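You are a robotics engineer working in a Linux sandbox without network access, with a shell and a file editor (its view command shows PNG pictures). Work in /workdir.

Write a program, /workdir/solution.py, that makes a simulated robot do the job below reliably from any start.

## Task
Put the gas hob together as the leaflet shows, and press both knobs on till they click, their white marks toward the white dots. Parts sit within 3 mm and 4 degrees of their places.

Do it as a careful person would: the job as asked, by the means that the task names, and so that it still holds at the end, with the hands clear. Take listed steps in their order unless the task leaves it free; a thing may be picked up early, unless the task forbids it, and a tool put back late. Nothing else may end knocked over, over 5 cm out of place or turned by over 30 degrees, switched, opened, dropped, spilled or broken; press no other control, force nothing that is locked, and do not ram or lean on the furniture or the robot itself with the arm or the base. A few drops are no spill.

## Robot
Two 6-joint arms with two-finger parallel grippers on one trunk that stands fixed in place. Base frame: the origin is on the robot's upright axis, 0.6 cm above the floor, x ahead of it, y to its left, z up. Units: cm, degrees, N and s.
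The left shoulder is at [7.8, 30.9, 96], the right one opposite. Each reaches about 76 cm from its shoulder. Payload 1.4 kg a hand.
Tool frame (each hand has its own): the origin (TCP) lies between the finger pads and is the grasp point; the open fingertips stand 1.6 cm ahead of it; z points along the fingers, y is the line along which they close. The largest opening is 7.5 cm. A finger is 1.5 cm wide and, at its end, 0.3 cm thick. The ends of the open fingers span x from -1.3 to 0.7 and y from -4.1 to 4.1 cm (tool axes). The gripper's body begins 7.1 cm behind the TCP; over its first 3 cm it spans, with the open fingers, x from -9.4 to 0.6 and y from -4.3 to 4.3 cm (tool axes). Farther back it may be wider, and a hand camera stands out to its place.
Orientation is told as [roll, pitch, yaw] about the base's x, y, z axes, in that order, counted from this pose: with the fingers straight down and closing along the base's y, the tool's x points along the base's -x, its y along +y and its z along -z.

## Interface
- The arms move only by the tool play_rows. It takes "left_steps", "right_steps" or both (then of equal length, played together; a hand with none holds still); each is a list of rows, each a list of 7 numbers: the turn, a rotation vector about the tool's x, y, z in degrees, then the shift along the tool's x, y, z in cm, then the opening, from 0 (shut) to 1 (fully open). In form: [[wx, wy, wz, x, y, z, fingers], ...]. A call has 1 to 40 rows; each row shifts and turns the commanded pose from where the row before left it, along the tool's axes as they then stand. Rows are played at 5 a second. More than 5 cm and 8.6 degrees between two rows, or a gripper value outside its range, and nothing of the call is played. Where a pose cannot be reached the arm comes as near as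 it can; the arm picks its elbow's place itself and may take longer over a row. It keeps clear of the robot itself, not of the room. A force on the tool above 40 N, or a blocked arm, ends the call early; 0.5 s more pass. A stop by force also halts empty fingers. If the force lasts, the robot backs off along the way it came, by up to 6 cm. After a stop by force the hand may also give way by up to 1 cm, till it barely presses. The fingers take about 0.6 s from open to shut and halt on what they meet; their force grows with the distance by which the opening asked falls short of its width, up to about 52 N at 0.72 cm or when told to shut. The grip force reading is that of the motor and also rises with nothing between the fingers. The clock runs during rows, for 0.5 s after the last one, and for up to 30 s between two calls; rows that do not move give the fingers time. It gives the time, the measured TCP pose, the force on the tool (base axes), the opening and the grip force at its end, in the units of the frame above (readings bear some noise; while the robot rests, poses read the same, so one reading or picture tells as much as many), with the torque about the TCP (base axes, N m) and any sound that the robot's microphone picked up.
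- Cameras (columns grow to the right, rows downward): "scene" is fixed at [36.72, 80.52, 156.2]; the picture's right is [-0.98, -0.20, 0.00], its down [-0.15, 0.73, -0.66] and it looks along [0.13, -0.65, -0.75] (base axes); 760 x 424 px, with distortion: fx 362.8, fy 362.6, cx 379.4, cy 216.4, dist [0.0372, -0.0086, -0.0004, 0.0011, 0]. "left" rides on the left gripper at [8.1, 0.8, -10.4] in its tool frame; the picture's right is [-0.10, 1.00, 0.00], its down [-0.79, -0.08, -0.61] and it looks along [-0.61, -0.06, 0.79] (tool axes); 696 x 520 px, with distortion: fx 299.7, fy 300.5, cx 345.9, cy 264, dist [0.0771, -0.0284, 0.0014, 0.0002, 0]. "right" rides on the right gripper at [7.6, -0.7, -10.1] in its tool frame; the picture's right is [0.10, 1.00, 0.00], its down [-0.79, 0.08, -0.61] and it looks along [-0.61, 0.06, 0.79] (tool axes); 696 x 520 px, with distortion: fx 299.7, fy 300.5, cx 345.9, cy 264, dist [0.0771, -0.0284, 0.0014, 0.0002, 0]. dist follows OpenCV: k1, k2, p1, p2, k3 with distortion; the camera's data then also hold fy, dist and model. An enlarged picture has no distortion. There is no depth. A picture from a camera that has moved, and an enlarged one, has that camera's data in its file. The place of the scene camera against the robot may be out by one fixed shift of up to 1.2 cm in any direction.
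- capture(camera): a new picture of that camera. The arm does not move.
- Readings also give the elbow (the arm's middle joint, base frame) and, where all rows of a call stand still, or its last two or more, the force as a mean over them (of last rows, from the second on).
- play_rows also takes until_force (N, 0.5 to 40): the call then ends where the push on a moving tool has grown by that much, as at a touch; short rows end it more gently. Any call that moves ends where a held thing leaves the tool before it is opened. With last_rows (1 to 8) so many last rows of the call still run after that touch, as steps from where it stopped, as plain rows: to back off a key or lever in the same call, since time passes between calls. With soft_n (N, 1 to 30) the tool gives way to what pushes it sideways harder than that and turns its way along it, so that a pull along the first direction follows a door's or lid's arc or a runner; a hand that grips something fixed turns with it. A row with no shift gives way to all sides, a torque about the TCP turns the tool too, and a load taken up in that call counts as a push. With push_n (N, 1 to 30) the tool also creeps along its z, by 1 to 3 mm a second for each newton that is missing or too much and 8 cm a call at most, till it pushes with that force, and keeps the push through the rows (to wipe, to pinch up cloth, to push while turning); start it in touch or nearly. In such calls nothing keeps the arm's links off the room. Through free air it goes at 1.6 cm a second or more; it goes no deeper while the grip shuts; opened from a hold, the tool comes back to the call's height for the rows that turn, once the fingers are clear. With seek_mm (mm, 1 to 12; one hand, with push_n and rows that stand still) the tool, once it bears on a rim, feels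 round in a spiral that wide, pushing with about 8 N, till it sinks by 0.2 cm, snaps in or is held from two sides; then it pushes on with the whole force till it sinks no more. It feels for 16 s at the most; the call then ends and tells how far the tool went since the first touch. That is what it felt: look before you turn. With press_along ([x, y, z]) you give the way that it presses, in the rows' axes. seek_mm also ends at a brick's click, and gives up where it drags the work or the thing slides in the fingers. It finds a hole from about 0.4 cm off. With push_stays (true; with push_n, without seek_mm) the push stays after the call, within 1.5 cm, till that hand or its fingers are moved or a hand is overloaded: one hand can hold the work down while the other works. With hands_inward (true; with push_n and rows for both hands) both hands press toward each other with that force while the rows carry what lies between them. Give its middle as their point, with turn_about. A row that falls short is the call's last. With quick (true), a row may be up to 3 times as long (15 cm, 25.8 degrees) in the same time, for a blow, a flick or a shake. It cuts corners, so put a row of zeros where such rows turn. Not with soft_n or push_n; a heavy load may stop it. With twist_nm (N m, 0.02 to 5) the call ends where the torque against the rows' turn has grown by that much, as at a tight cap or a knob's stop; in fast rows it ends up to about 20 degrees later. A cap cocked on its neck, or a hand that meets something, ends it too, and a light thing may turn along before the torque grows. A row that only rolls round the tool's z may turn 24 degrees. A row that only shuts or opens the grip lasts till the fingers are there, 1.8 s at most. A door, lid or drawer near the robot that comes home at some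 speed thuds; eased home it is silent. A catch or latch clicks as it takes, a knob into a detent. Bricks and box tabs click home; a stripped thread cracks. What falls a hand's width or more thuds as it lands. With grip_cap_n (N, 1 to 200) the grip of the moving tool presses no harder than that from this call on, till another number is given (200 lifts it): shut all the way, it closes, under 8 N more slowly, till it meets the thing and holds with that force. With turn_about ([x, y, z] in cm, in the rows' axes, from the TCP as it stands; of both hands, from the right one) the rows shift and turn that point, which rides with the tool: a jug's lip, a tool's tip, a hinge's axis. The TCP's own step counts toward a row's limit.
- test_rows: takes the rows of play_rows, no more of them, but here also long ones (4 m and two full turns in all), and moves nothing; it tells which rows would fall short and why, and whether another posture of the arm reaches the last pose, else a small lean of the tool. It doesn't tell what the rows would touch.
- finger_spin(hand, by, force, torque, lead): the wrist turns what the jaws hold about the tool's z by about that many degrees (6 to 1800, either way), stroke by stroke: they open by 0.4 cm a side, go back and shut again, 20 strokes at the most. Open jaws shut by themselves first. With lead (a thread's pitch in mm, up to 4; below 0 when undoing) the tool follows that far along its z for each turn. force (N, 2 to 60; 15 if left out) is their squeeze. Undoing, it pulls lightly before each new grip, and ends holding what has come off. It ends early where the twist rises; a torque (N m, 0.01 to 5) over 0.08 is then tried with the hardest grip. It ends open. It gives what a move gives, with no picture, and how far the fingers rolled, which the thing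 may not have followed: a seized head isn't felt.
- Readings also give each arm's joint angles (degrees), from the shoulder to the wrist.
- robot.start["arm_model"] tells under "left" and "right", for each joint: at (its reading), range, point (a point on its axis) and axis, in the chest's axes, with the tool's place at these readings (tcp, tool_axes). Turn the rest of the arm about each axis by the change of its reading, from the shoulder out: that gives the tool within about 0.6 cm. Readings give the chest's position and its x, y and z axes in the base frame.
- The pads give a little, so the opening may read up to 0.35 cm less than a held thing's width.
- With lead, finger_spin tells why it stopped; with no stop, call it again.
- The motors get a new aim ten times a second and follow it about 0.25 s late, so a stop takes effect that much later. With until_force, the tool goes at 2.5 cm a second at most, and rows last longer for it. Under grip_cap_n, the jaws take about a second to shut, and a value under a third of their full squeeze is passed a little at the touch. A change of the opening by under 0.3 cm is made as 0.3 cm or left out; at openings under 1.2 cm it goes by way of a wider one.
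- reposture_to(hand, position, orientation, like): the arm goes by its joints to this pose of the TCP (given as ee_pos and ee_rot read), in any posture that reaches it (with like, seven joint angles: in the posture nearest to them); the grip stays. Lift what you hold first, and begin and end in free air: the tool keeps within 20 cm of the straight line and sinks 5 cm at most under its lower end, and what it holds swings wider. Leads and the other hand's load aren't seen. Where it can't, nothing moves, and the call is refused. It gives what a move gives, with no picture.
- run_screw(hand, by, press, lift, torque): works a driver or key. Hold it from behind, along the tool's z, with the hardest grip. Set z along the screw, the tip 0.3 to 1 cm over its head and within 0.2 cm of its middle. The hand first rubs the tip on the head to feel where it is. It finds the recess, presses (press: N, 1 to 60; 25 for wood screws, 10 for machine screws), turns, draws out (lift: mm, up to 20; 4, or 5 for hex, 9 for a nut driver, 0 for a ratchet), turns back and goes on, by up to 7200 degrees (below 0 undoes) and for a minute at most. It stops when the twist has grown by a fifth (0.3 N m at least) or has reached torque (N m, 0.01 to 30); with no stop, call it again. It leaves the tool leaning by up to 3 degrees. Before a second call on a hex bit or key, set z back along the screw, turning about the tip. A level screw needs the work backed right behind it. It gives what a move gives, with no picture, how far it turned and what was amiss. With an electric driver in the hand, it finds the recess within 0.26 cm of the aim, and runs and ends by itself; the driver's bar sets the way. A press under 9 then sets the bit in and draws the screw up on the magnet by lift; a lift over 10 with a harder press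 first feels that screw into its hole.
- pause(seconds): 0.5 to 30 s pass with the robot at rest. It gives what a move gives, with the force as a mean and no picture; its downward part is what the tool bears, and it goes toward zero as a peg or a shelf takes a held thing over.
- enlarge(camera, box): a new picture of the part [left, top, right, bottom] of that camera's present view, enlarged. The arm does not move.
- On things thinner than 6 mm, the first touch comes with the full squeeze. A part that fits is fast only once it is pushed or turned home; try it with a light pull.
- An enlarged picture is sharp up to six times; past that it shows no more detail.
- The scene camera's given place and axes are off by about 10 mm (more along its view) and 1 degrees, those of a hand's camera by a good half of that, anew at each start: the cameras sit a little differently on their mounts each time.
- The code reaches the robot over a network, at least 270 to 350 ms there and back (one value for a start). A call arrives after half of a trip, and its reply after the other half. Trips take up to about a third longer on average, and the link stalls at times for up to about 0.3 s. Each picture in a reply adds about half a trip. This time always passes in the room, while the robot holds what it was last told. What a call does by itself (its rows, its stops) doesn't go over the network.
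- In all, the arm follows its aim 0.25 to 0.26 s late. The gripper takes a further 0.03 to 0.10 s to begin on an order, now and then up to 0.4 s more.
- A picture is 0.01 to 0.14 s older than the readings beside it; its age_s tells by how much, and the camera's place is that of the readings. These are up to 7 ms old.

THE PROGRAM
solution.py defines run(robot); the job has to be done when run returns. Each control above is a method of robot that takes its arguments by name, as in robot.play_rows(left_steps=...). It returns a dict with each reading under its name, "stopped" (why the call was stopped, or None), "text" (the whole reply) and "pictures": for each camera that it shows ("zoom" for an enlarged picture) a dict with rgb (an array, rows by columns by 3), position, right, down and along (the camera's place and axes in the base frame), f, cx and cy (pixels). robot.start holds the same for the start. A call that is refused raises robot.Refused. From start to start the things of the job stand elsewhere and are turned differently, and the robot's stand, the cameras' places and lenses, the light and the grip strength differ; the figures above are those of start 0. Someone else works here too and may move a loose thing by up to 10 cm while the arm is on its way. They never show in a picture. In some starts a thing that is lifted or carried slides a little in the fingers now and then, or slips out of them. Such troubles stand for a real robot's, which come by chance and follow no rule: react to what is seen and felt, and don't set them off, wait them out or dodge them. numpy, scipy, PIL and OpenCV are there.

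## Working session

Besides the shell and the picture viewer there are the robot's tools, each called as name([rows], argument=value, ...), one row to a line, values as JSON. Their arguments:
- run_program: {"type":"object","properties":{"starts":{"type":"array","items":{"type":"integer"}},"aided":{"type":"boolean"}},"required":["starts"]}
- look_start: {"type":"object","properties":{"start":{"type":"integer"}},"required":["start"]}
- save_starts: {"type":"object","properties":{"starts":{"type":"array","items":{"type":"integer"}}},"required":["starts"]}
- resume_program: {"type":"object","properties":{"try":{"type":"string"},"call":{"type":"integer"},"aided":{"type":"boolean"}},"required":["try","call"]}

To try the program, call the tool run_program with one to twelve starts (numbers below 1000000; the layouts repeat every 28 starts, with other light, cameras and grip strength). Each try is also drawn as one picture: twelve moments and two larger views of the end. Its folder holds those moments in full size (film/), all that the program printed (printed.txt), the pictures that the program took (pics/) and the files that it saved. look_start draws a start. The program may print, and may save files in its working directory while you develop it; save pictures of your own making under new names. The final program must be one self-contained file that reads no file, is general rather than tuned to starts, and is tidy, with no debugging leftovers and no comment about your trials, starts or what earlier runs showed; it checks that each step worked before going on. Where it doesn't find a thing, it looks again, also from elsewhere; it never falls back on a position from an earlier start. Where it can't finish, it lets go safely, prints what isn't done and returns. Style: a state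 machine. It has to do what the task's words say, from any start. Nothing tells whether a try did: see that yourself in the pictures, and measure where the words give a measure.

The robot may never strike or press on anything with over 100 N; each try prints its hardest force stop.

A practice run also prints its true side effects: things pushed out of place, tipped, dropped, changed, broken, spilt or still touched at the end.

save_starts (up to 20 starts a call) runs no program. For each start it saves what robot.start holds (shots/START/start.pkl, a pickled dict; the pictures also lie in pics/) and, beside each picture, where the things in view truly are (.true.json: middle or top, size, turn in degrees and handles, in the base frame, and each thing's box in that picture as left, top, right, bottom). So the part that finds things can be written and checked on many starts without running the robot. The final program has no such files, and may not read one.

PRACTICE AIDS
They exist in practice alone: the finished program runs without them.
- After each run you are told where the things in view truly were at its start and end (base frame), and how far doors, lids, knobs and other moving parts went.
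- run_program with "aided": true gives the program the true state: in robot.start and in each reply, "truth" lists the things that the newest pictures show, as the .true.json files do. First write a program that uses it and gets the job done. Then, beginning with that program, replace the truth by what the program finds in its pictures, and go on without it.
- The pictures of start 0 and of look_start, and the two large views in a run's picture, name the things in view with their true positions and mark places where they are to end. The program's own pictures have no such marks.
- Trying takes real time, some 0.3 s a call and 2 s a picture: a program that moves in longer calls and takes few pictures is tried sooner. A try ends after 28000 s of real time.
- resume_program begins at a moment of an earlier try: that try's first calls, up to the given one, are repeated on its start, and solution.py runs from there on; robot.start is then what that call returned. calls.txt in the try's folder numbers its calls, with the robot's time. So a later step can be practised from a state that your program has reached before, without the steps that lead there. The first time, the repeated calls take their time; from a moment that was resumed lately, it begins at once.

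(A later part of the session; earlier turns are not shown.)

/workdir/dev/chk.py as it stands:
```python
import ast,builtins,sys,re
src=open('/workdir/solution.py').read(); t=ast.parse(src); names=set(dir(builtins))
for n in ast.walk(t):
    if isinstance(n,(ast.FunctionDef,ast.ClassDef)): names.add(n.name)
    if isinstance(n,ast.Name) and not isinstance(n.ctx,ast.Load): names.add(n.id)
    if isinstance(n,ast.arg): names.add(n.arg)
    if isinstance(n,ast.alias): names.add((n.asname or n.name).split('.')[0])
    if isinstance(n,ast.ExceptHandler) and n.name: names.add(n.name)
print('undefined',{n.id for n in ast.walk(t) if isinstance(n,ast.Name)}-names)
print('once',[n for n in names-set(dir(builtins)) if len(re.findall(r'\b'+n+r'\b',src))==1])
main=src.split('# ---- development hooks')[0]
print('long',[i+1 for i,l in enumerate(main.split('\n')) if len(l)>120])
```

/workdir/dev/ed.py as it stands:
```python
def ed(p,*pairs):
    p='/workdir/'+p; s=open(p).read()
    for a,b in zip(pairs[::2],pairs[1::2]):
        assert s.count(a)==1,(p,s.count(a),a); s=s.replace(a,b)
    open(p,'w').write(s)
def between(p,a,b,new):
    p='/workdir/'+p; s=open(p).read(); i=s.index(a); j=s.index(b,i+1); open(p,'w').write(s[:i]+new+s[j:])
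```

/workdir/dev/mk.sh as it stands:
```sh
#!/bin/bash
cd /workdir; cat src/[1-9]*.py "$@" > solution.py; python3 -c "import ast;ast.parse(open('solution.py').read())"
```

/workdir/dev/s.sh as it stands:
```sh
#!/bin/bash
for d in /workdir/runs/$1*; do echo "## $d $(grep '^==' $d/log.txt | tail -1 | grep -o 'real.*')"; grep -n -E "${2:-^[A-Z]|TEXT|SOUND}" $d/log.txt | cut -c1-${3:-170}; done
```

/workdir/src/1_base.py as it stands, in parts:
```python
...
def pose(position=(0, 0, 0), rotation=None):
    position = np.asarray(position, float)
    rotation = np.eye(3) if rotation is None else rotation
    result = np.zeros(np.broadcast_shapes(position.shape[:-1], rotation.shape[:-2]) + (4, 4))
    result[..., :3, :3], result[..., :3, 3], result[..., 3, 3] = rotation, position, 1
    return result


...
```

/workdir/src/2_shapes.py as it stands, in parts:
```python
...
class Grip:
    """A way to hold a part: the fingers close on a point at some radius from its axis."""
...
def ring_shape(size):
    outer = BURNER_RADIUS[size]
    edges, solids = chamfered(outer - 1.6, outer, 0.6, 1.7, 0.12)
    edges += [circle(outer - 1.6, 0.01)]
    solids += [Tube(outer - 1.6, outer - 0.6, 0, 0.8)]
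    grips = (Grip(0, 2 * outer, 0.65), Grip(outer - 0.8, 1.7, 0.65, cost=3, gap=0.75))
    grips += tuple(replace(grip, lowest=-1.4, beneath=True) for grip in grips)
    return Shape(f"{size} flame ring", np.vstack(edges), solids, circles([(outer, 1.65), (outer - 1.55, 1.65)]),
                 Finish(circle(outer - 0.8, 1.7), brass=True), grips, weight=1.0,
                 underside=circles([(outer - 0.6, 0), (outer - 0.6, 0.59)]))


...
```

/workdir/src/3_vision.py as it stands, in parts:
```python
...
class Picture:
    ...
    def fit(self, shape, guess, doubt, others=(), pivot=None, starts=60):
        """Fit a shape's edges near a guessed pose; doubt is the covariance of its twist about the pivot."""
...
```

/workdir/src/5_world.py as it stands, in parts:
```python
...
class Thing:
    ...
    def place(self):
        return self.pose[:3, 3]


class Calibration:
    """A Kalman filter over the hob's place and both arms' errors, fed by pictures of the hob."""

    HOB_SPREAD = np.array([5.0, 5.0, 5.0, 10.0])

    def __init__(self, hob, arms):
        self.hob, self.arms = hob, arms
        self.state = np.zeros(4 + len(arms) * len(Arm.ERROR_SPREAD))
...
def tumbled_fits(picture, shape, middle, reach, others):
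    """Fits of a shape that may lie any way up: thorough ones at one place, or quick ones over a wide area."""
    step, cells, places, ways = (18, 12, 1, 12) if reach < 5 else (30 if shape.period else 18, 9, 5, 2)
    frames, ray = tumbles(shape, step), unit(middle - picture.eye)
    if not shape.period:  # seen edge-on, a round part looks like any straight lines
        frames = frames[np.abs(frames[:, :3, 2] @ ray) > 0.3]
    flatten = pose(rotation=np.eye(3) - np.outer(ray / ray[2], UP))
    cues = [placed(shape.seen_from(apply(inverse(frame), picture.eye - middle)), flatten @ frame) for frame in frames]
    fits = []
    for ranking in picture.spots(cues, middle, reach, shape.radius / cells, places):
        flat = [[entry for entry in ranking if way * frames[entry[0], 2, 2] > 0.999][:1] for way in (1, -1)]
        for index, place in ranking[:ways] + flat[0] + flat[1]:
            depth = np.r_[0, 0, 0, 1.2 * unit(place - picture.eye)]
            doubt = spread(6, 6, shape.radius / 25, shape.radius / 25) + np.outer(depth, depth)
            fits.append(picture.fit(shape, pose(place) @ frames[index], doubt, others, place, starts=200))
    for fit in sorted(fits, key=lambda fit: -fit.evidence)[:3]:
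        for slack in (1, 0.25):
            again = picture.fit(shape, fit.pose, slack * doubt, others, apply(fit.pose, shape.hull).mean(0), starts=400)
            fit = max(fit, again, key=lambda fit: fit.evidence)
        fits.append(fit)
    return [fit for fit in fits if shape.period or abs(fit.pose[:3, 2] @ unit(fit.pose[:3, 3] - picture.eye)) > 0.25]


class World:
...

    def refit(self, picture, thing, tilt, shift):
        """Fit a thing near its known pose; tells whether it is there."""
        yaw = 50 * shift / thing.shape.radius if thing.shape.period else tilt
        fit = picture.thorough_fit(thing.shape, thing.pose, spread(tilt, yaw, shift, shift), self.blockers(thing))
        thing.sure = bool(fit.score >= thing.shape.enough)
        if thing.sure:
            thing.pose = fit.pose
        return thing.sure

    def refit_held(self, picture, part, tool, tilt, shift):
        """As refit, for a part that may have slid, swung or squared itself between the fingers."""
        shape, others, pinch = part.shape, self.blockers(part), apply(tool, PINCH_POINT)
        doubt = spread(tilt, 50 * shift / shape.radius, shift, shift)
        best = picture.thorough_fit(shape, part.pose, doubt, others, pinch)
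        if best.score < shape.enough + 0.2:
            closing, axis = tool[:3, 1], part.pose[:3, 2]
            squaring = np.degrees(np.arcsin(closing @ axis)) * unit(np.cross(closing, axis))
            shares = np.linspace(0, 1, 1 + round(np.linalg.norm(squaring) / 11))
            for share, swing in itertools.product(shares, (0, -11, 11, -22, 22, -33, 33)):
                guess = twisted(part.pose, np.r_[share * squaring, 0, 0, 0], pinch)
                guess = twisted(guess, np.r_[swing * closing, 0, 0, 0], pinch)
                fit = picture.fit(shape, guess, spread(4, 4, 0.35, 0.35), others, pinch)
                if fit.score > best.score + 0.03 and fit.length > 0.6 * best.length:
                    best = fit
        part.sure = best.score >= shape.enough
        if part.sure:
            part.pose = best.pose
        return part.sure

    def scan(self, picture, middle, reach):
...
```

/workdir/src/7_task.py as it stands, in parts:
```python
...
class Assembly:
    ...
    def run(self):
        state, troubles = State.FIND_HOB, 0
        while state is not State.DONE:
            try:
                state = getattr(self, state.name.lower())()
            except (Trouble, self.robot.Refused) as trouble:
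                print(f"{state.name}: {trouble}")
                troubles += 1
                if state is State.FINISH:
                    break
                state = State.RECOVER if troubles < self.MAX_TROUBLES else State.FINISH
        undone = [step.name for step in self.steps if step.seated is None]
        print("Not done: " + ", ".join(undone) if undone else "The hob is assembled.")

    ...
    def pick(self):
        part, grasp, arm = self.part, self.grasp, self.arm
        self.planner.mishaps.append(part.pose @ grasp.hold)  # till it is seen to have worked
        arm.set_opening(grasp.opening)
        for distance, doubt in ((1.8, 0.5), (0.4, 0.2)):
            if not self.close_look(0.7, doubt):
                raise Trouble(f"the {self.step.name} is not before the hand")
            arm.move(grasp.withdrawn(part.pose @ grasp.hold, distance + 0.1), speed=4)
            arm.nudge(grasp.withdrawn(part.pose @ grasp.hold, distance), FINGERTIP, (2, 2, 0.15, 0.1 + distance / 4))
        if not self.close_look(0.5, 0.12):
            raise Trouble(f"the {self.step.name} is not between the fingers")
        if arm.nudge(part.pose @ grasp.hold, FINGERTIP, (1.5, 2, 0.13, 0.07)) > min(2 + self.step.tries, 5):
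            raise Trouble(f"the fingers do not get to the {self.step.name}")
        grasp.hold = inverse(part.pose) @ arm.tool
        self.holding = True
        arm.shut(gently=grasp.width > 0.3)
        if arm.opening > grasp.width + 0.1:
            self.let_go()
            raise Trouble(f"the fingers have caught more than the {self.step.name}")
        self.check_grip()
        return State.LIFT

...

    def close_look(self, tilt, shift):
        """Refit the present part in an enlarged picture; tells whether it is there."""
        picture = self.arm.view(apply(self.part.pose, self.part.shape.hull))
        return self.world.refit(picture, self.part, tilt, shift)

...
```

View /workdir/view/a.png

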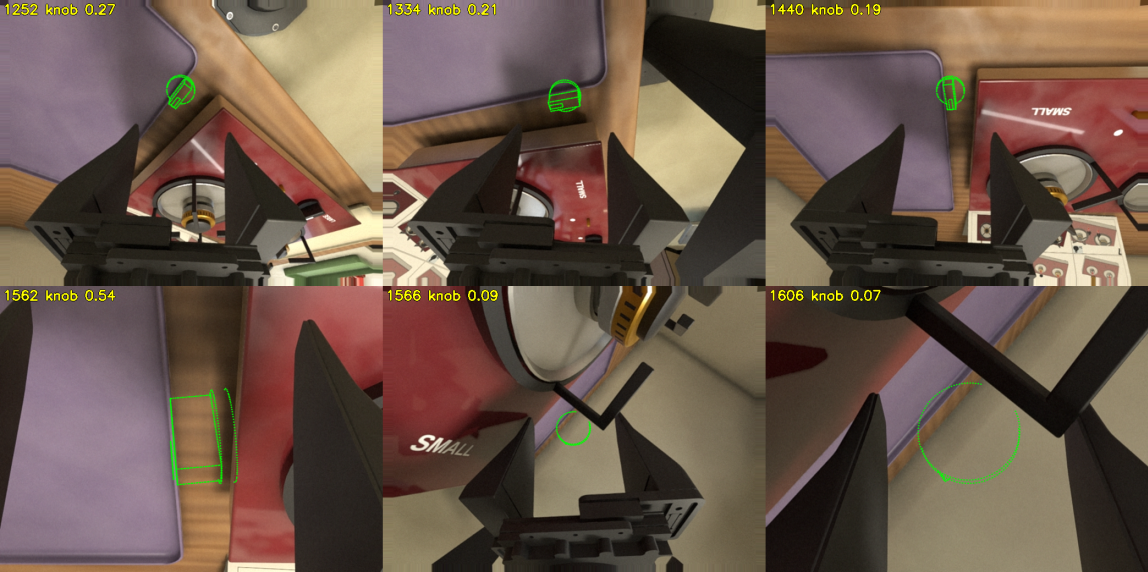

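```bash
cd /workdir && python3 - <<'EOF'
exec(open('dev/ed.py').read())
ed('src/2_shapes.py','''    grips = (Grip(0, 2 * outer, 0.65), Grip(outer - 0.8, 1.7, 0.65, cost=3, gap=0.75))
''','''    wall = 1.5 + 0.5 / (outer - 1.6)  # a flat finger stands off the curved inside
    grips = (Grip(0, 2 * outer, 0.65), Grip(outer - 0.8, wall, 0.65, cost=3, gap=0.7))
''')
ed('src/5_world.py','''    if not shape.period:  # seen edge-on, a round part looks like any straight lines
        frames = frames[np.abs(frames[:, :3, 2] @ ray) > 0.3]
''','''    frames = frames[np.abs(frames[:, :3, 2] @ ray) > 0.3]  # seen edge-on, a part looks like any straight lines
''',
"if shape.period or abs(fit.pose[:3, 2] @ unit","if abs(fit.pose[:3, 2] @ unit",
'''    def refit(self, picture, thing, tilt, shift):
''','''    def refit(self, picture, thing, tilt, shift, if_hidden=False):
''',
'''        thing.sure = bool(fit.score >= thing.shape.enough)
        if thing.sure:
            thing.pose = fit.pose
        return thing.sure
''','''        return thing.adopt(fit, if_hidden)
''',
'''        if best.score < shape.enough + 0.2:
''','''        if best.length and best.score < shape.enough + 0.2:
''',
'''        part.sure = best.score >= shape.enough
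        if part.sure:
            part.pose = best.pose
        return part.sure
''','''        return part.adopt(best, if_hidden=True)
''',
'''        return self.pose[:3, 3]

''','''        return self.pose[:3, 3]

    def adopt(self, fit, if_hidden):
        """Take over a fit's pose if the picture bears it out; tells whether the thing is there."""
        self.sure = bool(fit.score >= self.shape.enough) if fit.length else if_hidden
        if self.sure:
            self.pose = fit.pose
        return self.sure

''')
ed('src/7_task.py','self.close_look(0.7, doubt)','self.close_look(0.7, doubt, if_hidden=True)','self.close_look(0.5, 0.12)','self.close_look(0.5, 0.12, if_hidden=True)',
'def close_look(self, tilt, shift):','def close_look(self, tilt, shift, if_hidden=False):','self.world.refit(picture, self.part, tilt, shift)','self.world.refit(picture, self.part, tilt, shift, if_hidden)')
EOF
cat dev/resume.py; grep -n "call\|DROP" runs/031_start8/log.txt | tail -9 | tr '\n' ' '; echo;  grep -n "call\|DROP" runs/031_start1/log.txt | tail -9 | tr '\n' ' '
```

```text
# resume.py run call steps [extra files] : builds solution.py that goes on from that call for so many steps
import sys,pickle,zlib,base64,os
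E=pickle.load(open(f'/workdir/runs/{sys.argv[1]}/log.pkl','rb'))['extra']; R=dict(E[int(sys.argv[2])],start=E['start'],more=int(sys.argv[3]))
open('/tmp/res.py','w').write(f"import zlib,base64\nRESUME=pickle.loads(zlib.decompress(base64.b64decode({base64.b64encode(zlib.compress(pickle.dumps(R)))!r})))\n")
os.system('/workdir/dev/mk.sh dev/hook.py /tmp/res.py '+' '.join(sys.argv[4:]))
784:   call 282 813:DROP small burner base (small burner) [70.69 -5.77 81.47] False 820:   call 318 912:   call 340 1002:   call 362 1092:   call 386 1182:   call 413 1271:   call 431 1361:   call 455 
813:   call 330 840:DROP small flame ring (small burner) [ 47.34 -16.64  83.1 ] False 847:   call 354 957:   call 381 1055:   call 413 1153:   call 442 1251:   call 464 1349:   call 491 1447:   call 515 
```

```bash
cd /workdir && python3 dev/resume.py 031_start8 318 1
```

```text
(no output)
```

resume_program(try="031_start8", call=318)

```text
start 8: the program ran to its end; ended at 1167 s after 163 calls; force stops 0; side effects: none; picture: runs/032_start8/film.png
truly, at the start (base frame, cm): gas hob middle [47.9, 13.3, 77.7], turned -75.0 degrees; drip plate middle [50.0, 58.0, 74.8], turned 105.0 degrees; large burner base middle [56.7, 46.4, 75.4], turned 105.0 degrees; large flame ring middle [47.0, 43.8, 75.0], turned 105.0 degrees; large burner cap middle [37.9, 41.2, 74.9], turned 105.0 degrees; pan support middle [31.6, 53.1, 77.2], turned -75.0 degrees; drip plate middle [71.9, -24.5, 74.8], turned 105.0 degrees; small burner base middle [74.6, -6.9, 75.4], turned -159.0 degrees; small flame ring middle [62.3, -13.6, 75.0], turned 105.0 degrees; small burner cap middle [54.7, -13.1, 74.9], turned 102.0 degrees; pan support middle [53.5, -29.4, 77.2], turned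 -75.0 degrees; gas knob middle [29.7, 38.8, 75.4], turned -110.0 degrees; gas knob middle [44.8, -17.9, 75.4], turned -40.0 degrees
truly, at the end (base frame, cm): gas hob middle [47.9, 13.3, 77.7], turned -75.0 degrees; drip plate middle [47.2, 24.4, 80.6], turned 59.0 degrees; large burner base middle [47.2, 24.5, 81.5], turned 76.0 degrees; large flame ring middle [47.0, 43.8, 75.0], turned 105.0 degrees; large burner cap middle [37.9, 41.2, 74.9], turned 105.0 degrees; pan support middle [31.6, 53.1, 77.2], turned -75.0 degrees; drip plate middle [52.8, 3.2, 80.6], turned 150.0 degrees; small burner base middle [52.8, 3.2, 81.5], turned -102.0 degrees; small flame ring middle [62.5, -13.6, 75.0], turned 105.0 degrees; small burner cap middle [54.9, -13.0, 74.9], turned 101.0 degrees; pan support middle [53.7, -29.3, 77.2], turned -75.0 degrees; gas knob middle [29.7, 38.8, 75.4], turned -110.0 degrees; gas knob middle [44.9, -17.7, 75.4], turned -40.0 degrees; cream burner tray middle [41.4, 51.4, 74.4], turned -75.0 degrees; purple burner tray middle [61.3, -22.9, 74.4], turned -75.0 degrees
```

```bash
cd /workdir && python3 dev/resume.py 031_start1 354 1
```

```text
(no output)
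```

resume_program(try="031_start1", call=354)

```text
start 1: the program ran to its end; ended at 862 s after 51 calls; force stops 0; side effects: none; picture: runs/033_start1/film.png
truly, at the start (base frame, cm): gas hob middle [40.1, 8.0, 78.1], turned -81.0 degrees; drip plate middle [45.9, 53.0, 75.2], turned 96.0 degrees; large burner base middle [50.8, 40.4, 75.9], turned 96.0 degrees; large flame ring middle [40.8, 39.4, 75.5], turned 96.0 degrees; large burner cap middle [31.4, 38.1, 75.4], turned 96.0 degrees; pan support middle [27.0, 50.9, 77.6], turned -84.0 degrees; drip plate middle [57.2, -35.0, 75.2], turned 96.0 degrees; small burner base middle [59.4, -21.7, 75.9], turned 96.0 degrees; small flame ring middle [50.1, -21.0, 75.5], turned 67.0 degrees; small burner cap middle [39.9, -23.4, 75.4], turned 96.0 degrees; pan support middle [38.3, -36.8, 77.6], turned -84.0 degrees; gas knob middle [24.0, 34.7, 75.8], turned -150.0 degrees; gas knob middle [31.5, -24.1, 75.8], turned -49.0 degrees; cream burner tray middle [36.4, 47.7, 74.9], turned -84.0 degrees; purple burner tray middle [46.8, -31.8, 74.9], turned -84.0 degrees
truly, at the end (base frame, cm): gas hob middle [40.1, 8.0, 78.1], turned -81.0 degrees; drip plate middle [40.8, 19.2, 81.0], turned 34.0 degrees; large burner base middle [40.6, 19.1, 82.0], turned 80.0 degrees; large flame ring middle [40.8, 39.4, 75.5], turned 96.0 degrees; large burner cap middle [31.4, 38.1, 75.4], turned 96.0 degrees; pan support middle [27.0, 50.9, 77.6], turned -84.0 degrees; drip plate middle [44.0, -2.7, 81.0], turned 138.0 degrees; small burner base middle [43.9, -2.7, 82.0], turned 133.0 degrees; small flame ring middle [43.9, -2.7, 83.5], turned 103.0 degrees; small burner cap middle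 [39.9, -23.4, 75.4], turned 96.0 degrees; pan support middle [38.3, -36.9, 77.6], turned -84.0 degrees; gas knob middle [24.0, 34.7, 75.8], turned -150.0 degrees; gas knob middle [31.5, -24.1, 75.8], turned -49.0 degrees; cream burner tray middle [36.4, 47.7, 74.9], turned -84.0 degrees; purple burner tray middle [46.8, -31.8, 74.9], turned -84.0 degrees
```

```bash
cd /workdir && dev/s.sh '03[23]' "^[A-Z]|SEATED|grasp|shut|leant"
```

```text
## /workdir/runs/032_start8 real969
76:   grasp right 2.65 [ 38.  -8. -60.] 16.6 CARRY part [68.94 -4.56 74.38] 0.1
91:PICK: the fingers do not get to the small burner base (small burner)
165:   grasp right 2.65 [ 38.  -8. -60.] 31.7 CARRY part [69.02 -4.18 74.33] 0.2
180:PICK: the fingers do not get to the small burner base (small burner)
254:   grasp right 2.65 [ 38.  -8. -60.] 37.9 CARRY part [69.09 -4.18 74.27] 0.2
269:PICK: the fingers do not get to the small burner base (small burner)
343:   grasp right 2.65 [ 38.  -0. -60.] 43.7 CARRY part [69.16 -4.15 74.23] 0.2
358:PICK: the fingers do not get to the small burner base (small burner)
432:   grasp right 2.65 [ 38.  -0. -60.] 49.5 CARRY part [69.17 -4.14 74.21] 0.2
448:   shut {'grip_cap_n': 7} 0.88 29.6
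449:   shut {'grip_cap_n': 200} 0.88 29.4
471:   SEATED small burner base (small burner) [-0.02  0.07 -0.03] 0.2 -0.0
475:The hob is assembled.
## /workdir/runs/033_start1 real697
90:   grasp right 2.0999999999999996 [  0.   8. -60.] 12.3 CARRY part [ 46.96 -17.34  75.57] 23.4
105:   shut {'grip_cap_n': 7} 2.04 4.1
106:   shut {'grip_cap_n': 200} 1.9 44.7
127:   SEATED small flame ring (small burner) [ 0.05  0.03 -0.07] 0.1 -0.0
131:The hob is assembled.
```

```bash
cd /workdir && python3 - <<'EOF'
exec(open('dev/ed.py').read())
ed('src/7_task.py','except (Trouble, self.robot.Refused) as trouble','except (Trouble, self.robot.Refused, np.linalg.LinAlgError) as trouble')
EOF
dev/mk.sh && python3 dev/chk.py && dev/mk.sh dev/hook.py
```

```text
undefined set()
once ['pick', 'press', 'locate', 'approach', 'offer', 'survey', 'recover', 'inspect', 'lift', 'choose', 'plan', 'carry', 'calibrate']
long []
```

run_program(starts=[281,282,283,285,288,294,295,296,300,301,302,303])

```text
start 281: the program ran to its end; ended at 1216 s after 625 calls; force stops 0; side effects: none; picture: runs/034_start281/film.png
truly, at the start (base frame, cm): gas hob middle [40.1, 8.0, 77.9], turned -81.0 degrees; drip plate middle [45.9, 53.0, 75.0], turned 96.0 degrees; large burner base middle [50.8, 40.4, 75.7], turned 96.0 degrees; large flame ring middle [40.8, 39.4, 75.3], turned 96.0 degrees; large burner cap middle [31.4, 38.1, 75.2], turned 96.0 degrees; pan support middle [27.0, 50.9, 77.4], turned -84.0 degrees; drip plate middle [57.2, -35.0, 75.0], turned 96.0 degrees; small burner base middle [59.4, -21.7, 75.7], turned 96.0 degrees; small flame ring middle [50.1, -21.0, 75.3], turned 67.0 degrees; small burner cap middle [39.9, -23.4, 75.2], turned 96.0 degrees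; pan support middle [38.3, -36.8, 77.4], turned -84.0 degrees; gas knob middle [24.0, 34.7, 75.6], turned -150.0 degrees; gas knob middle [31.5, -24.1, 75.6], turned -49.0 degrees; purple burner tray middle [46.8, -31.8, 74.7], turned -84.0 degrees; cream burner tray middle [36.4, 47.7, 74.7], turned -84.0 degrees; hob leaflet middle [73.4, 9.8, 87.3], turned -84.0 degrees
truly, at the end (base frame, cm): gas hob middle [40.1, 8.0, 77.9], turned -81.0 degrees; drip plate middle [40.7, 19.2, 80.8], turned 44.0 degrees; large burner base middle [40.7, 19.2, 81.8], turned 74.0 degrees; large flame ring middle [40.7, 19.2, 83.3], turned 76.0 degrees; large burner cap middle [40.6, 19.2, 84.2], turned 44.0 degrees; pan support middle [40.7, 19.2, 83.2], turned -171.0 degrees; drip plate middle [44.0, -2.6, 80.8], turned 133.0 degrees; small burner base middle [43.9, -2.6, 81.8], turned 135.0 degrees; small flame ring middle [43.8, -2.7, 83.3], turned 151.0 degrees; small burner cap middle [43.8, -2.8, 84.2], turned 119.0 degrees; pan support middle [44.0, -2.6, 83.2], turned 9.0 degrees; gas knob middle [28.8, 10.8, 81.5], turned -82.0 degrees; gas knob middle [30.1, 1.9, 81.5], turned -81.0 degrees; cream burner tray middle [36.4, 47.7, 74.7], turned -84.0 degrees; purple burner tray middle [46.8, -31.8, 74.7], turned -84.0 degrees

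start 282: the program ran to its end; ended at 1325 s after 641 calls; force stops 0; side effects: none; picture: runs/034_start282/film.png
truly, at the start (base frame, cm): gas hob middle [41.4, 2.1, 77.1], turned -91.0 degrees; drip plate middle [55.7, 45.0, 74.2], turned 87.0 degrees; large burner base middle [58.5, 31.8, 74.8], turned 87.0 degrees; large flame ring middle [48.6, 32.3, 74.4], turned 87.0 degrees; large burner cap middle [39.1, 32.7, 74.3], turned 87.0 degrees; pan support middle [36.8, 46.0, 76.6], turned -93.0 degrees; drip plate middle [57.5, -40.3, 74.2], turned 90.0 degrees; small burner base middle [64.3, -24.1, 74.8], turned -22.0 degrees; small flame ring middle [50.9, -27.3, 74.4], turned 90.0 degrees; small burner cap middle [41.4, -27.2, 74.3], turned 90.0 degrees; pan support middle [38.5, -40.4, 76.6], turned -90.0 degrees; gas knob middle [28.2, 30.8, 74.8], turned -12.0 degrees; gas knob middle [32.7, -25.1, 74.8], turned 37.0 degrees; purple burner tray middle [47.5, -36.1, 73.8], turned -90.0 degrees; cream burner tray middle [45.5, 41.3, 73.8], turned -93.0 degrees
truly, at the end (base frame, cm): gas hob middle [41.4, 2.1, 77.1], turned -91.0 degrees; drip plate middle [43.9, 13.0, 80.0], turned 41.0 degrees; large burner base middle [43.8, 13.1, 80.9], turned 57.0 degrees; large flame ring middle [43.9, 13.1, 82.4], turned 57.0 degrees; large burner cap middle [43.8, 13.1, 83.3], turned 41.0 degrees; pan support middle [43.9, 13.1, 82.4], turned 179.0 degrees; drip plate middle [43.4, -9.0, 80.0], turned 135.0 degrees; small burner base middle [43.3, -9.0, 80.9], turned 22.0 degrees; small flame ring middle [43.3, -9.1, 82.4], turned 120.0 degrees; small burner cap middle [43.3, -9.1, 83.3], turned 164.0 degrees; pan support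 middle [43.5, -9.0, 82.4], turned -1.0 degrees; gas knob middle [30.7, 6.8, 80.6], turned -92.0 degrees; gas knob middle [30.5, -2.2, 80.6], turned -92.0 degrees; cream burner tray middle [45.5, 41.3, 73.8], turned -93.0 degrees; purple burner tray middle [47.5, -36.1, 73.8], turned -90.0 degrees

start 283: the program ran to its end; ended at 1246 s after 622 calls; force stops 0; side effects: none; picture: runs/034_start283/film.png
truly, at the start (base frame, cm): gas hob middle [44.3, 5.9, 78.2], turned -104.0 degrees; drip plate middle [65.9, 45.4, 75.3], turned 75.0 degrees; large burner base middle [65.9, 31.9, 76.0], turned 75.0 degrees; large flame ring middle [56.3, 34.5, 75.6], turned 75.0 degrees; large burner cap middle [47.0, 36.7, 75.5], turned 75.0 degrees; pan support middle [47.5, 50.2, 77.8], turned -105.0 degrees; drip plate middle [46.9, -39.0, 75.3], turned 74.0 degrees; small burner base middle [56.8, -27.3, 76.0], turned 108.0 degrees; small flame ring middle [44.2, -24.7, 75.6], turned 74.0 degrees; small burner cap middle [38.2, -20.2, 75.5], turned 14.0 degrees; pan support middle [28.6, -33.8, 77.8], turned -106.0 degrees; gas knob middle [37.1, 40.2, 75.9], turned 176.0 degrees; gas knob middle [30.4, -17.8, 75.9], turned -99.0 degrees; purple burner tray middle [38.4, -32.2, 75.0], turned -106.0 degrees; cream burner tray middle [55.1, 43.9, 75.0], turned -105.0 degrees
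truly, at the end (base frame, cm): gas hob middle [44.3, 5.9, 78.2], turned -104.0 degrees; drip plate middle [49.2, 16.0, 81.1], turned 30.0 degrees; large burner base middle [49.0, 16.1, 82.1], turned 25.0 degrees; large flame ring middle [49.1, 16.2, 83.6], turned 46.0 degrees; large burner cap middle [49.2, 16.1, 84.5], turned 45.0 degrees; pan support middle [49.1, 16.1, 83.6], turned -104.0 degrees; drip plate middle [43.7, -5.2, 81.1], turned 119.0 degrees; small burner base middle [43.7, -5.3, 82.1], turned 138.0 degrees; small flame ring middle [43.7, -5.3, 83.6], turned 89.0 degrees; small burner cap middle [43.7, -5.3, 84.5], turned -30.0 degrees; pan support middle [43.8, -5.2, 83.6], turned -104.0 degrees; gas knob middle [34.9, 13.0, 81.8], turned -104.0 degrees; gas knob middle [32.7, 4.3, 81.8], turned -105.0 degrees; purple burner tray middle [38.4, -32.2, 75.0], turned -106.0 degrees; cream burner tray middle [55.1, 43.9, 75.0], turned -105.0 degrees

start 285: the program ran to its end; ended at 1325 s after 675 calls; force stops 0; side effects: none; picture: runs/034_start285/film.png
truly, at the start (base frame, cm): gas hob middle [53.0, 4.3, 77.2], turned -85.0 degrees; drip plate middle [55.6, 47.7, 74.3], turned 99.0 degrees; large burner base middle [61.1, 35.4, 75.0], turned 99.0 degrees; large flame ring middle [51.2, 33.9, 74.6], turned 99.0 degrees; large burner cap middle [41.8, 32.2, 74.5], turned 99.0 degrees; pan support middle [36.8, 44.8, 76.7], turned -81.0 degrees; drip plate middle [68.0, -38.8, 74.3], turned 96.0 degrees; small burner base middle [73.0, -22.8, 75.0], turned 95.0 degrees; small flame ring middle [60.2, -26.5, 74.6], turned 96.0 degrees; small burner cap middle [50.8, -27.3, 74.5], turned 96.0 degrees; pan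 support middle [49.1, -40.7, 76.7], turned -84.0 degrees; gas knob middle [33.5, 30.7, 74.9], turned -116.0 degrees; gas knob middle [40.4, -28.6, 74.9], turned 46.0 degrees; cream burner tray middle [46.4, 42.0, 74.0], turned -81.0 degrees; purple burner tray middle [57.6, -35.6, 74.0], turned -84.0 degrees
truly, at the end (base frame, cm): gas hob middle [53.0, 4.3, 77.2], turned -85.0 degrees; drip plate middle [54.2, 15.6, 80.1], turned 59.0 degrees; large burner base middle [54.1, 15.5, 81.1], turned 65.0 degrees; large flame ring middle [54.1, 15.6, 82.6], turned 68.0 degrees; large burner cap middle [54.1, 15.6, 83.5], turned 74.0 degrees; pan support middle [54.2, 15.4, 82.5], turned -175.0 degrees; drip plate middle [56.1, -6.5, 80.1], turned 164.0 degrees; small burner base middle [56.2, -6.5, 81.1], turned 150.0 degrees; small flame ring middle [56.2, -6.5, 82.6], turned 116.0 degrees; small burner cap middle [56.2, -6.6, 83.5], turned 116.0 degrees; pan support middle [56.2, -6.3, 82.5], turned 5.0 degrees; gas knob middle [41.9, 7.8, 80.7], turned -84.0 degrees; gas knob middle [42.7, -1.2, 80.7], turned -85.0 degrees; cream burner tray middle [46.4, 42.0, 74.0], turned -81.0 degrees; purple burner tray middle [57.6, -35.6, 74.0], turned -84.0 degrees

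start 288: the program ran to its end; ended at 1599 s after 799 calls; force stops 0; side effects: none; picture: runs/034_start288/film.png
truly, at the start (base frame, cm): gas hob middle [47.9, 13.3, 78.0], turned -75.0 degrees; drip plate middle [50.0, 58.0, 75.1], turned 105.0 degrees; large burner base middle [56.7, 46.3, 75.7], turned 105.0 degrees; large flame ring middle [47.0, 43.8, 75.3], turned 105.0 degrees; large burner cap middle [37.9, 41.1, 75.2], turned 105.0 degrees; pan support middle [31.6, 53.1, 77.5], turned -75.0 degrees; drip plate middle [71.9, -24.5, 75.1], turned 105.0 degrees; small burner base middle [74.6, -7.0, 75.7], turned -159.0 degrees; small flame ring middle [62.3, -13.6, 75.3], turned 105.0 degrees; small burner cap middle [54.7, -13.1, 75.2], turned 102.0 degrees; pan support middle [53.5, -29.4, 77.5], turned -75.0 degrees; gas knob middle [29.7, 38.8, 75.7], turned -110.0 degrees; gas knob middle [44.8, -17.9, 75.7], turned -40.0 degrees; purple burner tray middle [61.1, -23.0, 74.7], turned -75.0 degrees; cream burner tray middle [41.4, 51.4, 74.7], turned -75.0 degrees
truly, at the end (base frame, cm): gas hob middle [47.9, 13.3, 78.0], turned -75.0 degrees; drip plate middle [47.1, 24.4, 80.9], turned 61.0 degrees; large burner base middle [47.8, 20.2, 81.8], turned 142.0 degrees; large flame ring middle [47.7, 20.3, 83.3], turned 131.0 degrees; large burner cap middle [47.7, 20.4, 84.2], turned 133.0 degrees; pan support middle [47.1, 24.3, 83.3], turned -165.0 degrees; drip plate middle [52.9, 3.1, 80.9], turned -178.0 degrees; small burner base middle [52.9, 3.2, 81.8], turned -144.0 degrees; small flame ring middle [52.8, 3.2, 83.3], turned 120.0 degrees; small burner cap middle [52.8, 3.2, 84.2], turned 57.0 degrees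; pan support middle [52.9, 3.1, 83.3], turned 15.0 degrees; gas knob middle [36.3, 14.9, 81.5], turned -75.0 degrees; gas knob middle [38.6, 6.2, 81.5], turned -75.0 degrees; cream burner tray middle [41.4, 51.4, 74.7], turned -75.0 degrees; purple burner tray middle [61.1, -23.0, 74.7], turned -75.0 degrees

start 294: the program ran to its end; ended at 1198 s after 589 calls; force stops 0; side effects: none; picture: runs/034_start294/film.png
truly, at the start (base frame, cm): gas hob middle [43.0, -6.5, 77.1], turned -92.0 degrees; drip plate middle [59.6, 36.2, 74.2], turned 87.0 degrees; large burner base middle [75.9, 18.7, 74.5], turned -115.0 degrees; large flame ring middle [52.3, 23.6, 74.5], turned 87.0 degrees; large burner cap middle [42.8, 24.0, 74.4], turned 87.0 degrees; pan support middle [40.6, 37.3, 76.6], turned -93.0 degrees; drip plate middle [51.9, -52.3, 74.2], turned 82.0 degrees; small burner base middle [57.2, -39.9, 74.9], turned 82.0 degrees; small flame ring middle [47.3, -38.5, 74.5], turned 82.0 degrees; small burner cap middle [38.4, -34.7, 74.4], turned 19.0 degrees; pan support middle [33.1, -49.6, 76.6], turned -98.0 degrees; gas knob middle [34.3, 24.3, 74.8], turned -128.0 degrees; gas knob middle [28.5, -34.1, 74.8], turned 69.0 degrees; cream burner tray middle [49.3, 32.6, 73.9], turned -93.0 degrees; purple burner tray middle [42.6, -46.7, 73.9], turned -98.0 degrees
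truly, at the end (base frame, cm): gas hob middle [43.0, -6.5, 77.1], turned -92.0 degrees; drip plate middle [45.6, 4.4, 80.0], turned 40.0 degrees; large burner base middle [45.6, 4.4, 81.0], turned 179.0 degrees; large flame ring middle [45.5, 4.3, 82.5], turned 71.0 degrees; large burner cap middle [45.6, 4.4, 83.4], turned 55.0 degrees; pan support middle [45.7, 4.4, 82.4], turned 178.0 degrees; drip plate middle [44.8, -17.6, 80.0], turned 125.0 degrees; small burner base middle [44.8, -17.6, 81.0], turned 110.0 degrees; small flame ring middle [44.7, -17.6, 82.5], turned 111.0 degrees; small burner cap middle [44.7, -17.7, 83.4], turned -28.0 degrees; pan support middle [44.8, -17.7, 82.4], turned -3.0 degrees; gas knob middle [32.4, -1.5, 80.6], turned -93.0 degrees; gas knob middle [32.0, -10.5, 80.6], turned -93.0 degrees; purple burner tray middle [42.6, -46.7, 73.9], turned -98.0 degrees; cream burner tray middle [49.3, 32.6, 73.9], turned -93.0 degrees

start 295: the program ran to its end; ended at 1114 s after 572 calls; force stops 0; side effects: none; picture: runs/034_start295/film.png
truly, at the start (base frame, cm): gas hob middle [47.2, 11.5, 78.6], turned -93.0 degrees; drip plate middle [62.3, 54.0, 75.7], turned 84.0 degrees; large burner base middle [76.7, 37.2, 75.9], turned -115.0 degrees; large flame ring middle [54.4, 41.7, 75.9], turned 84.0 degrees; large burner cap middle [43.9, 40.0, 75.9], turned 163.0 degrees; pan support middle [43.4, 56.0, 78.1], turned -96.0 degrees; drip plate middle [58.6, -32.8, 75.7], turned 88.0 degrees; small burner base middle [65.8, -18.2, 76.3], turned 144.0 degrees; small flame ring middle [52.5, -19.6, 75.9], turned 88.0 degrees; small burner cap middle [43.1, -19.1, 75.8], turned 88.0 degrees; pan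 support middle [39.6, -32.1, 78.1], turned -92.0 degrees; gas knob middle [35.8, 42.4, 76.3], turned -59.0 degrees; gas knob middle [34.6, -18.6, 76.3], turned -57.0 degrees; purple burner tray middle [48.8, -28.3, 75.3], turned -92.0 degrees
truly, at the end (base frame, cm): gas hob middle [47.2, 11.5, 78.6], turned -93.0 degrees; drip plate middle [49.9, 22.5, 81.5], turned 21.0 degrees; large burner base middle [49.9, 22.4, 82.4], turned -166.0 degrees; large flame ring middle [49.9, 22.5, 83.9], turned 67.0 degrees; large burner cap middle [49.9, 22.4, 84.8], turned 130.0 degrees; pan support middle [50.0, 22.5, 83.9], turned 177.0 degrees; drip plate middle [48.8, 0.4, 81.5], turned 130.0 degrees; small burner base middle [48.8, 0.5, 82.4], turned 172.0 degrees; small flame ring middle [48.7, 0.4, 83.9], turned 101.0 degrees; small burner cap middle [48.7, 0.4, 84.8], turned 116.0 degrees; pan support middle [48.9, 0.5, 83.9], turned -3.0 degrees; gas knob middle [36.6, 16.6, 82.1], turned -93.0 degrees; gas knob middle [36.2, 7.6, 82.1], turned -94.0 degrees; purple burner tray middle [48.8, -28.3, 75.3], turned -92.0 degrees; cream burner tray middle [51.9, 50.9, 75.3], turned -96.0 degrees

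start 296: the program ran to its end; ended at 1070 s after 571 calls; force stops 0; side effects: none; picture: runs/034_start296/film.png
truly, at the start (base frame, cm): gas hob middle [45.8, -5.6, 77.9], turned -100.0 degrees; drip plate middle [64.5, 35.3, 75.0], turned 79.0 degrees; large burner base middle [65.5, 21.9, 75.6], turned 79.0 degrees; large flame ring middle [55.6, 23.8, 75.2], turned 79.0 degrees; large burner cap middle [45.2, 23.4, 75.2], turned -16.0 degrees; pan support middle [45.9, 39.0, 77.4], turned -101.0 degrees; drip plate middle [51.8, -50.4, 75.0], turned 78.0 degrees; small burner base middle [61.1, -35.9, 75.6], turned 60.0 degrees; small flame ring middle [48.1, -36.3, 75.2], turned 78.0 degrees; small burner cap middle [38.8, -34.1, 75.1], turned 78.0 degrees; pan support middle [33.2, -46.4, 77.4], turned -102.0 degrees; gas knob middle [37.9, 26.9, 75.6], turned -136.0 degrees; gas knob middle [32.7, -33.3, 75.6], turned -99.0 degrees; purple burner tray middle [42.9, -44.2, 74.6], turned -102.0 degrees; cream burner tray middle [53.9, 33.1, 74.6], turned -101.0 degrees
truly, at the end (base frame, cm): gas hob middle [45.8, -5.6, 77.9], turned -100.0 degrees; drip plate middle [49.8, 5.0, 80.8], turned 54.0 degrees; large burner base middle [49.8, 5.0, 81.7], turned 24.0 degrees; large flame ring middle [49.8, 5.1, 83.2], turned 70.0 degrees; large burner cap middle [49.9, 5.1, 84.1], turned -26.0 degrees; pan support middle [49.8, 5.0, 83.2], turned 170.0 degrees; drip plate middle [46.1, -16.9, 80.8], turned 128.0 degrees; small burner base middle [46.1, -16.8, 81.7], turned 96.0 degrees; small flame ring middle [46.0, -16.8, 83.2], turned 114.0 degrees; small burner cap middle [46.0, -16.8, 84.1], turned 113.0 degrees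; pan support middle [46.2, -16.7, 83.2], turned -9.0 degrees; gas knob middle [35.9, 0.7, 81.4], turned -99.0 degrees; gas knob middle [34.4, -8.2, 81.4], turned -100.0 degrees; purple burner tray middle [42.9, -44.2, 74.6], turned -102.0 degrees; cream burner tray middle [53.9, 33.1, 74.6], turned -101.0 degrees

start 300: the program ran to its end; ended at 1226 s after 613 calls; force stops 0; side effects: none; picture: runs/034_start300/film.png
truly, at the start (base frame, cm): gas hob middle [51.2, 1.9, 78.7], turned -99.0 degrees; drip plate middle [72.0, 41.9, 75.8], turned 80.0 degrees; large burner base middle [73.1, 28.5, 76.4], turned 80.0 degrees; large flame ring middle [63.3, 30.3, 76.0], turned 80.0 degrees; large burner cap middle [53.9, 31.8, 75.9], turned 80.0 degrees; pan support middle [53.3, 45.3, 78.2], turned -100.0 degrees; drip plate middle [54.6, -43.0, 75.8], turned 78.0 degrees; small burner base middle [58.9, -29.9, 76.4], turned -10.0 degrees; small flame ring middle [51.0, -29.0, 76.0], turned 78.0 degrees; small burner cap middle [41.8, -26.7, 75.9], turned 78.0 degrees; pan support middle [36.0, -39.0, 78.2], turned -102.0 degrees; gas knob middle [43.1, 33.8, 76.4], turned 74.0 degrees; gas knob middle [31.1, -25.1, 76.4], turned -89.0 degrees; purple burner tray middle [45.7, -36.8, 75.4], turned -102.0 degrees; cream burner tray middle [61.4, 39.5, 75.4], turned -100.0 degrees
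truly, at the end (base frame, cm): gas hob middle [51.2, 1.9, 78.7], turned -99.0 degrees; drip plate middle [55.0, 12.4, 81.6], turned 10.0 degrees; large burner base middle [55.0, 12.4, 82.5], turned 9.0 degrees; large flame ring middle [55.0, 12.4, 84.0], turned 41.0 degrees; large burner cap middle [55.0, 12.4, 84.9], turned 41.0 degrees; pan support middle [55.0, 12.5, 84.0], turned 171.0 degrees; drip plate middle [51.7, -9.4, 81.6], turned 114.0 degrees; small burner base middle [51.8, -9.3, 82.5], turned 11.0 degrees; small flame ring middle [51.7, -9.4, 84.0], turned 99.0 degrees; small burner cap middle [51.7, -9.4, 84.9], turned 39.0 degrees; pan support middle [51.9, -9.3, 84.0], turned -8.0 degrees; gas knob middle [41.2, 8.0, 82.2], turned -98.0 degrees; gas knob middle [39.9, -0.9, 82.2], turned -99.0 degrees; purple burner tray middle [45.7, -36.8, 75.4], turned -102.0 degrees; cream burner tray middle [61.4, 39.5, 75.4], turned -100.0 degrees

start 301: the program ran to its end; ended at 1285 s after 626 calls; force stops 0; side effects: none; picture: runs/034_start301/film.png
truly, at the start (base frame, cm): gas hob middle [50.0, 12.0, 78.3], turned -83.0 degrees; drip plate middle [57.9, 56.1, 75.4], turned 97.0 degrees; large burner base middle [67.4, 42.0, 76.0], turned -43.0 degrees; large flame ring middle [53.1, 42.4, 75.6], turned 97.0 degrees; large burner cap middle [43.7, 41.0, 75.5], turned 97.0 degrees; pan support middle [39.0, 53.7, 77.8], turned -83.0 degrees; drip plate middle [68.0, -30.1, 75.4], turned -169.0 degrees; small burner base middle [73.8, -11.6, 76.0], turned 32.0 degrees; small flame ring middle [60.7, -16.5, 75.6], turned 97.0 degrees; small burner cap middle [49.8, -16.5, 75.5], turned -170.0 degrees; pan support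 middle [50.0, -31.0, 77.8], turned -83.0 degrees; gas knob middle [35.6, 40.5, 76.0], turned -87.0 degrees; gas knob middle [42.8, -18.4, 76.0], turned -48.0 degrees; purple burner tray middle [58.4, -25.7, 75.0], turned -83.0 degrees
truly, at the end (base frame, cm): gas hob middle [50.0, 12.0, 78.3], turned -83.0 degrees; drip plate middle [50.6, 23.2, 81.2], turned 70.0 degrees; large burner base middle [50.7, 23.3, 82.1], turned -65.0 degrees; large flame ring middle [50.7, 23.4, 83.6], turned 75.0 degrees; large burner cap middle [50.7, 23.3, 84.5], turned 74.0 degrees; pan support middle [50.7, 23.3, 83.6], turned -173.0 degrees; drip plate middle [53.6, 1.3, 81.2], turned -87.0 degrees; small burner base middle [53.6, 1.4, 82.1], turned 62.0 degrees; small flame ring middle [53.5, 1.3, 83.6], turned 118.0 degrees; small burner cap middle [53.5, 1.3, 84.5], turned -178.0 degrees; pan support middle [53.5, 1.4, 83.6], turned -82.0 degrees; gas knob middle [38.7, 15.1, 81.8], turned -82.0 degrees; gas knob middle [39.8, 6.2, 81.8], turned -83.0 degrees; cream burner tray middle [48.5, 50.7, 75.0], turned -83.0 degrees; purple burner tray middle [58.4, -25.7, 75.0], turned -83.0 degrees

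start 302: the program ran to its end; ended at 1248 s after 629 calls; force stops 0; side effects: none; picture: runs/034_start302/film.png
truly, at the start (base frame, cm): gas hob middle [47.6, -11.9, 77.7], turned -106.0 degrees; drip plate middle [73.7, 26.4, 74.8], turned 77.0 degrees; large burner base middle [74.1, 12.9, 75.5], turned 77.0 degrees; large flame ring middle [64.3, 15.3, 75.1], turned 77.0 degrees; large burner cap middle [55.1, 17.3, 75.0], turned 77.0 degrees; pan support middle [55.2, 30.8, 77.2], turned -103.0 degrees; drip plate middle [54.0, -57.0, 74.8], turned -18.0 degrees; small burner base middle [70.6, -47.1, 75.1], turned 87.0 degrees; small flame ring middle [50.1, -42.1, 75.1], turned 92.0 degrees; small burner cap middle [42.4, -37.6, 75.0], turned 160.0 degrees; pan support middle [33.9, -52.2, 77.2], turned -104.0 degrees; gas knob middle [46.7, 19.1, 75.4], turned -138.0 degrees; gas knob middle [33.6, -39.4, 75.4], turned 101.0 degrees; purple burner tray middle [43.7, -50.3, 74.5], turned -104.0 degrees; cream burner tray middle [63.0, 24.6, 74.5], turned -103.0 degrees
truly, at the end (base frame, cm): gas hob middle [47.6, -11.9, 77.7], turned -106.0 degrees; drip plate middle [52.7, -2.0, 80.6], turned 1.0 degrees; large burner base middle [52.7, -1.9, 81.6], turned 28.0 degrees; large flame ring middle [52.6, -1.8, 83.1], turned 46.0 degrees; large burner cap middle [52.6, -1.8, 84.0], turned 76.0 degrees; pan support middle [52.8, -2.1, 83.0], turned 164.0 degrees; drip plate middle [46.7, -23.1, 80.6], turned 27.0 degrees; small burner base middle [46.7, -23.0, 81.6], turned 164.0 degrees; small flame ring middle [46.7, -23.0, 83.1], turned 167.0 degrees; small burner cap middle [46.6, -23.1, 84.0], turned 100.0 degrees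; pan support middle [46.8, -23.1, 83.0], turned -16.0 degrees; gas knob middle [38.5, -4.6, 81.2], turned -106.0 degrees; gas knob middle [36.0, -13.2, 81.2], turned -106.0 degrees; purple burner tray middle [43.7, -50.3, 74.5], turned -104.0 degrees

start 303: the program ran to its end; ended at 1304 s after 659 calls; force stops 0; side effects: none; picture: runs/034_start303/film.png
truly, at the start (base frame, cm): gas hob middle [51.6, 7.0, 77.3], turned -101.0 degrees; drip plate middle [73.9, 46.1, 74.4], turned 78.0 degrees; large burner base middle [77.8, 31.6, 75.0], turned 156.0 degrees; large flame ring middle [64.8, 34.8, 74.6], turned 78.0 degrees; large burner cap middle [55.5, 36.6, 74.5], turned 78.0 degrees; pan support middle [55.3, 50.2, 76.8], turned -102.0 degrees; drip plate middle [55.8, -37.3, 74.4], turned 78.0 degrees; small burner base middle [65.3, -24.5, 75.0], turned 140.0 degrees; small flame ring middle [52.2, -23.2, 74.6], turned 78.0 degrees; small burner cap middle [42.9, -21.0, 74.5], turned 78.0 degrees; pan support middle [37.2, -33.3, 76.8], turned -102.0 degrees; gas knob middle [47.1, 38.2, 75.0], turned -137.0 degrees; gas knob middle [34.7, -19.0, 75.0], turned -67.0 degrees; purple burner tray middle [46.9, -31.1, 74.0], turned -102.0 degrees; cream burner tray middle [63.2, 44.2, 74.0], turned -102.0 degrees
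truly, at the end (base frame, cm): gas hob middle [51.6, 7.0, 77.3], turned -101.0 degrees; drip plate middle [55.8, 17.4, 80.2], turned 92.0 degrees; large burner base middle [55.9, 17.4, 81.1], turned 97.0 degrees; large flame ring middle [55.8, 17.3, 82.6], turned 98.0 degrees; large burner cap middle [55.8, 17.4, 83.5], turned 93.0 degrees; pan support middle [55.8, 17.4, 82.6], turned 169.0 degrees; drip plate middle [51.6, -4.3, 80.2], turned 127.0 degrees; small burner base middle [51.6, -4.3, 81.1], turned 173.0 degrees; small flame ring middle [51.6, -4.3, 82.6], turned 96.0 degrees; small burner cap middle [51.6, -4.3, 83.5], turned 96.0 degrees; pan support middle [51.7, -4.3, 82.6], turned -101.0 degrees; gas knob middle [41.8, 13.5, 80.8], turned -100.0 degrees; gas knob middle [40.1, 4.6, 80.8], turned -102.0 degrees; purple burner tray middle [46.9, -31.1, 74.0], turned -102.0 degrees
```

```bash
cd /workdir && python3 dev/t.py 034; grep -n "keys" runs/034*/log.txt | grep -v "left_moment\|joints allow\|heard\|mean force\|stopped in" | cut -c1-200
```

```text
## 034_start281
664 knob/l: l:18S@24,34,75 [682 PICK: the left arm stopped: out of reach] l:9C@24,34,75
 [857 The hob is assembled.] real 1458
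## 034_start282
366 small flame ring/s: r:0C@51,-26,74 [382 APPROACH: it has been moved] r:0C@51,-36,74
595 small cap/s: r:1C@41,-26,74 [615 PICK: the fingers do not get to it] r:2C@41,-26,74
 [1041 The hob is assembled.] real 1580
## 034_start283
748 knob/s: r:12C@29,-18,75 [788 INSPECT: the right arm stopped: out of reach] l:2C@32,4,81
 [911 The hob is assembled.] real 1462
## 034_start285
430 large flame ring/l: lw:4C@52,33,74 [454 SLIP] lw:4C@52,34,74
 [983 The hob is assembled.] real 1558
## 034_start288
666 pan support/l: lw:1C@31,53,75 [705 CARRY: it is not seen in the fingers] lw:0C@49,51,75
862 knob/s: r:2C@44,-18,75 [904 INSPECT: the right arm stopped: out of reach] l:2C@38,6,81 [1023 INSPECT: the left arm stopped: out of reach] l:2C@38,6,81
 [1151 The hob is assembled.] real 2383
## 034_start294
227 drip plate/l: l:1C@60,37,74 [247 APPROACH: it has been moved] l:1C@58,38,74
 [939 The hob is assembled.] real 1434
## 034_start295
 [774 The hob is assembled.] real 1338
## 034_start296
 [810 The hob is assembled.] real 1273
## 034_start300
524 small cap/s: r:2C@42,-27,75 [546 PICK: it is not between the fingers] r:3C@42,-27,75
 [976 The hob is assembled.] real 1481
## 034_start301
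337 small base/s: rw:15C@73,-12,76 [356 APPROACH: it has been moved] r:11C@71,-17,75
691 pan support/s: rw:1C@49,-31,75 [714 PICK: the fingers do not get to it] rw:2C@50,-31,75
 [980 The hob is assembled.] real 1581
## 034_start302
 [924 The hob is assembled.] real 1510
## 034_start303
426 large flame ring/l: lw:6C@65,34,74 [446 PICK: the fingers do not get to it] lw:8C@65,35,74
570 large cap/l: l:2C@55,36,74 [591 APPROACH: it has been moved] l:7C@62,38,74 [692 SLIP] l:9C@62,38,74
 [1060 The hob is assembled.] real 1532
runs/034_start281/log.txt:681:   keys {'left hand out of reach, approached as far as the arm can'}
runs/034_start283/log.txt:787:   keys {'right hand out of reach, approached as far as the arm can'}
runs/034_start288/log.txt:903:   keys {'right hand out of reach, approached as far as the arm can'}
runs/034_start288/log.txt:1022:   keys {'left hand out of reach, approached as far as the arm can'}
```

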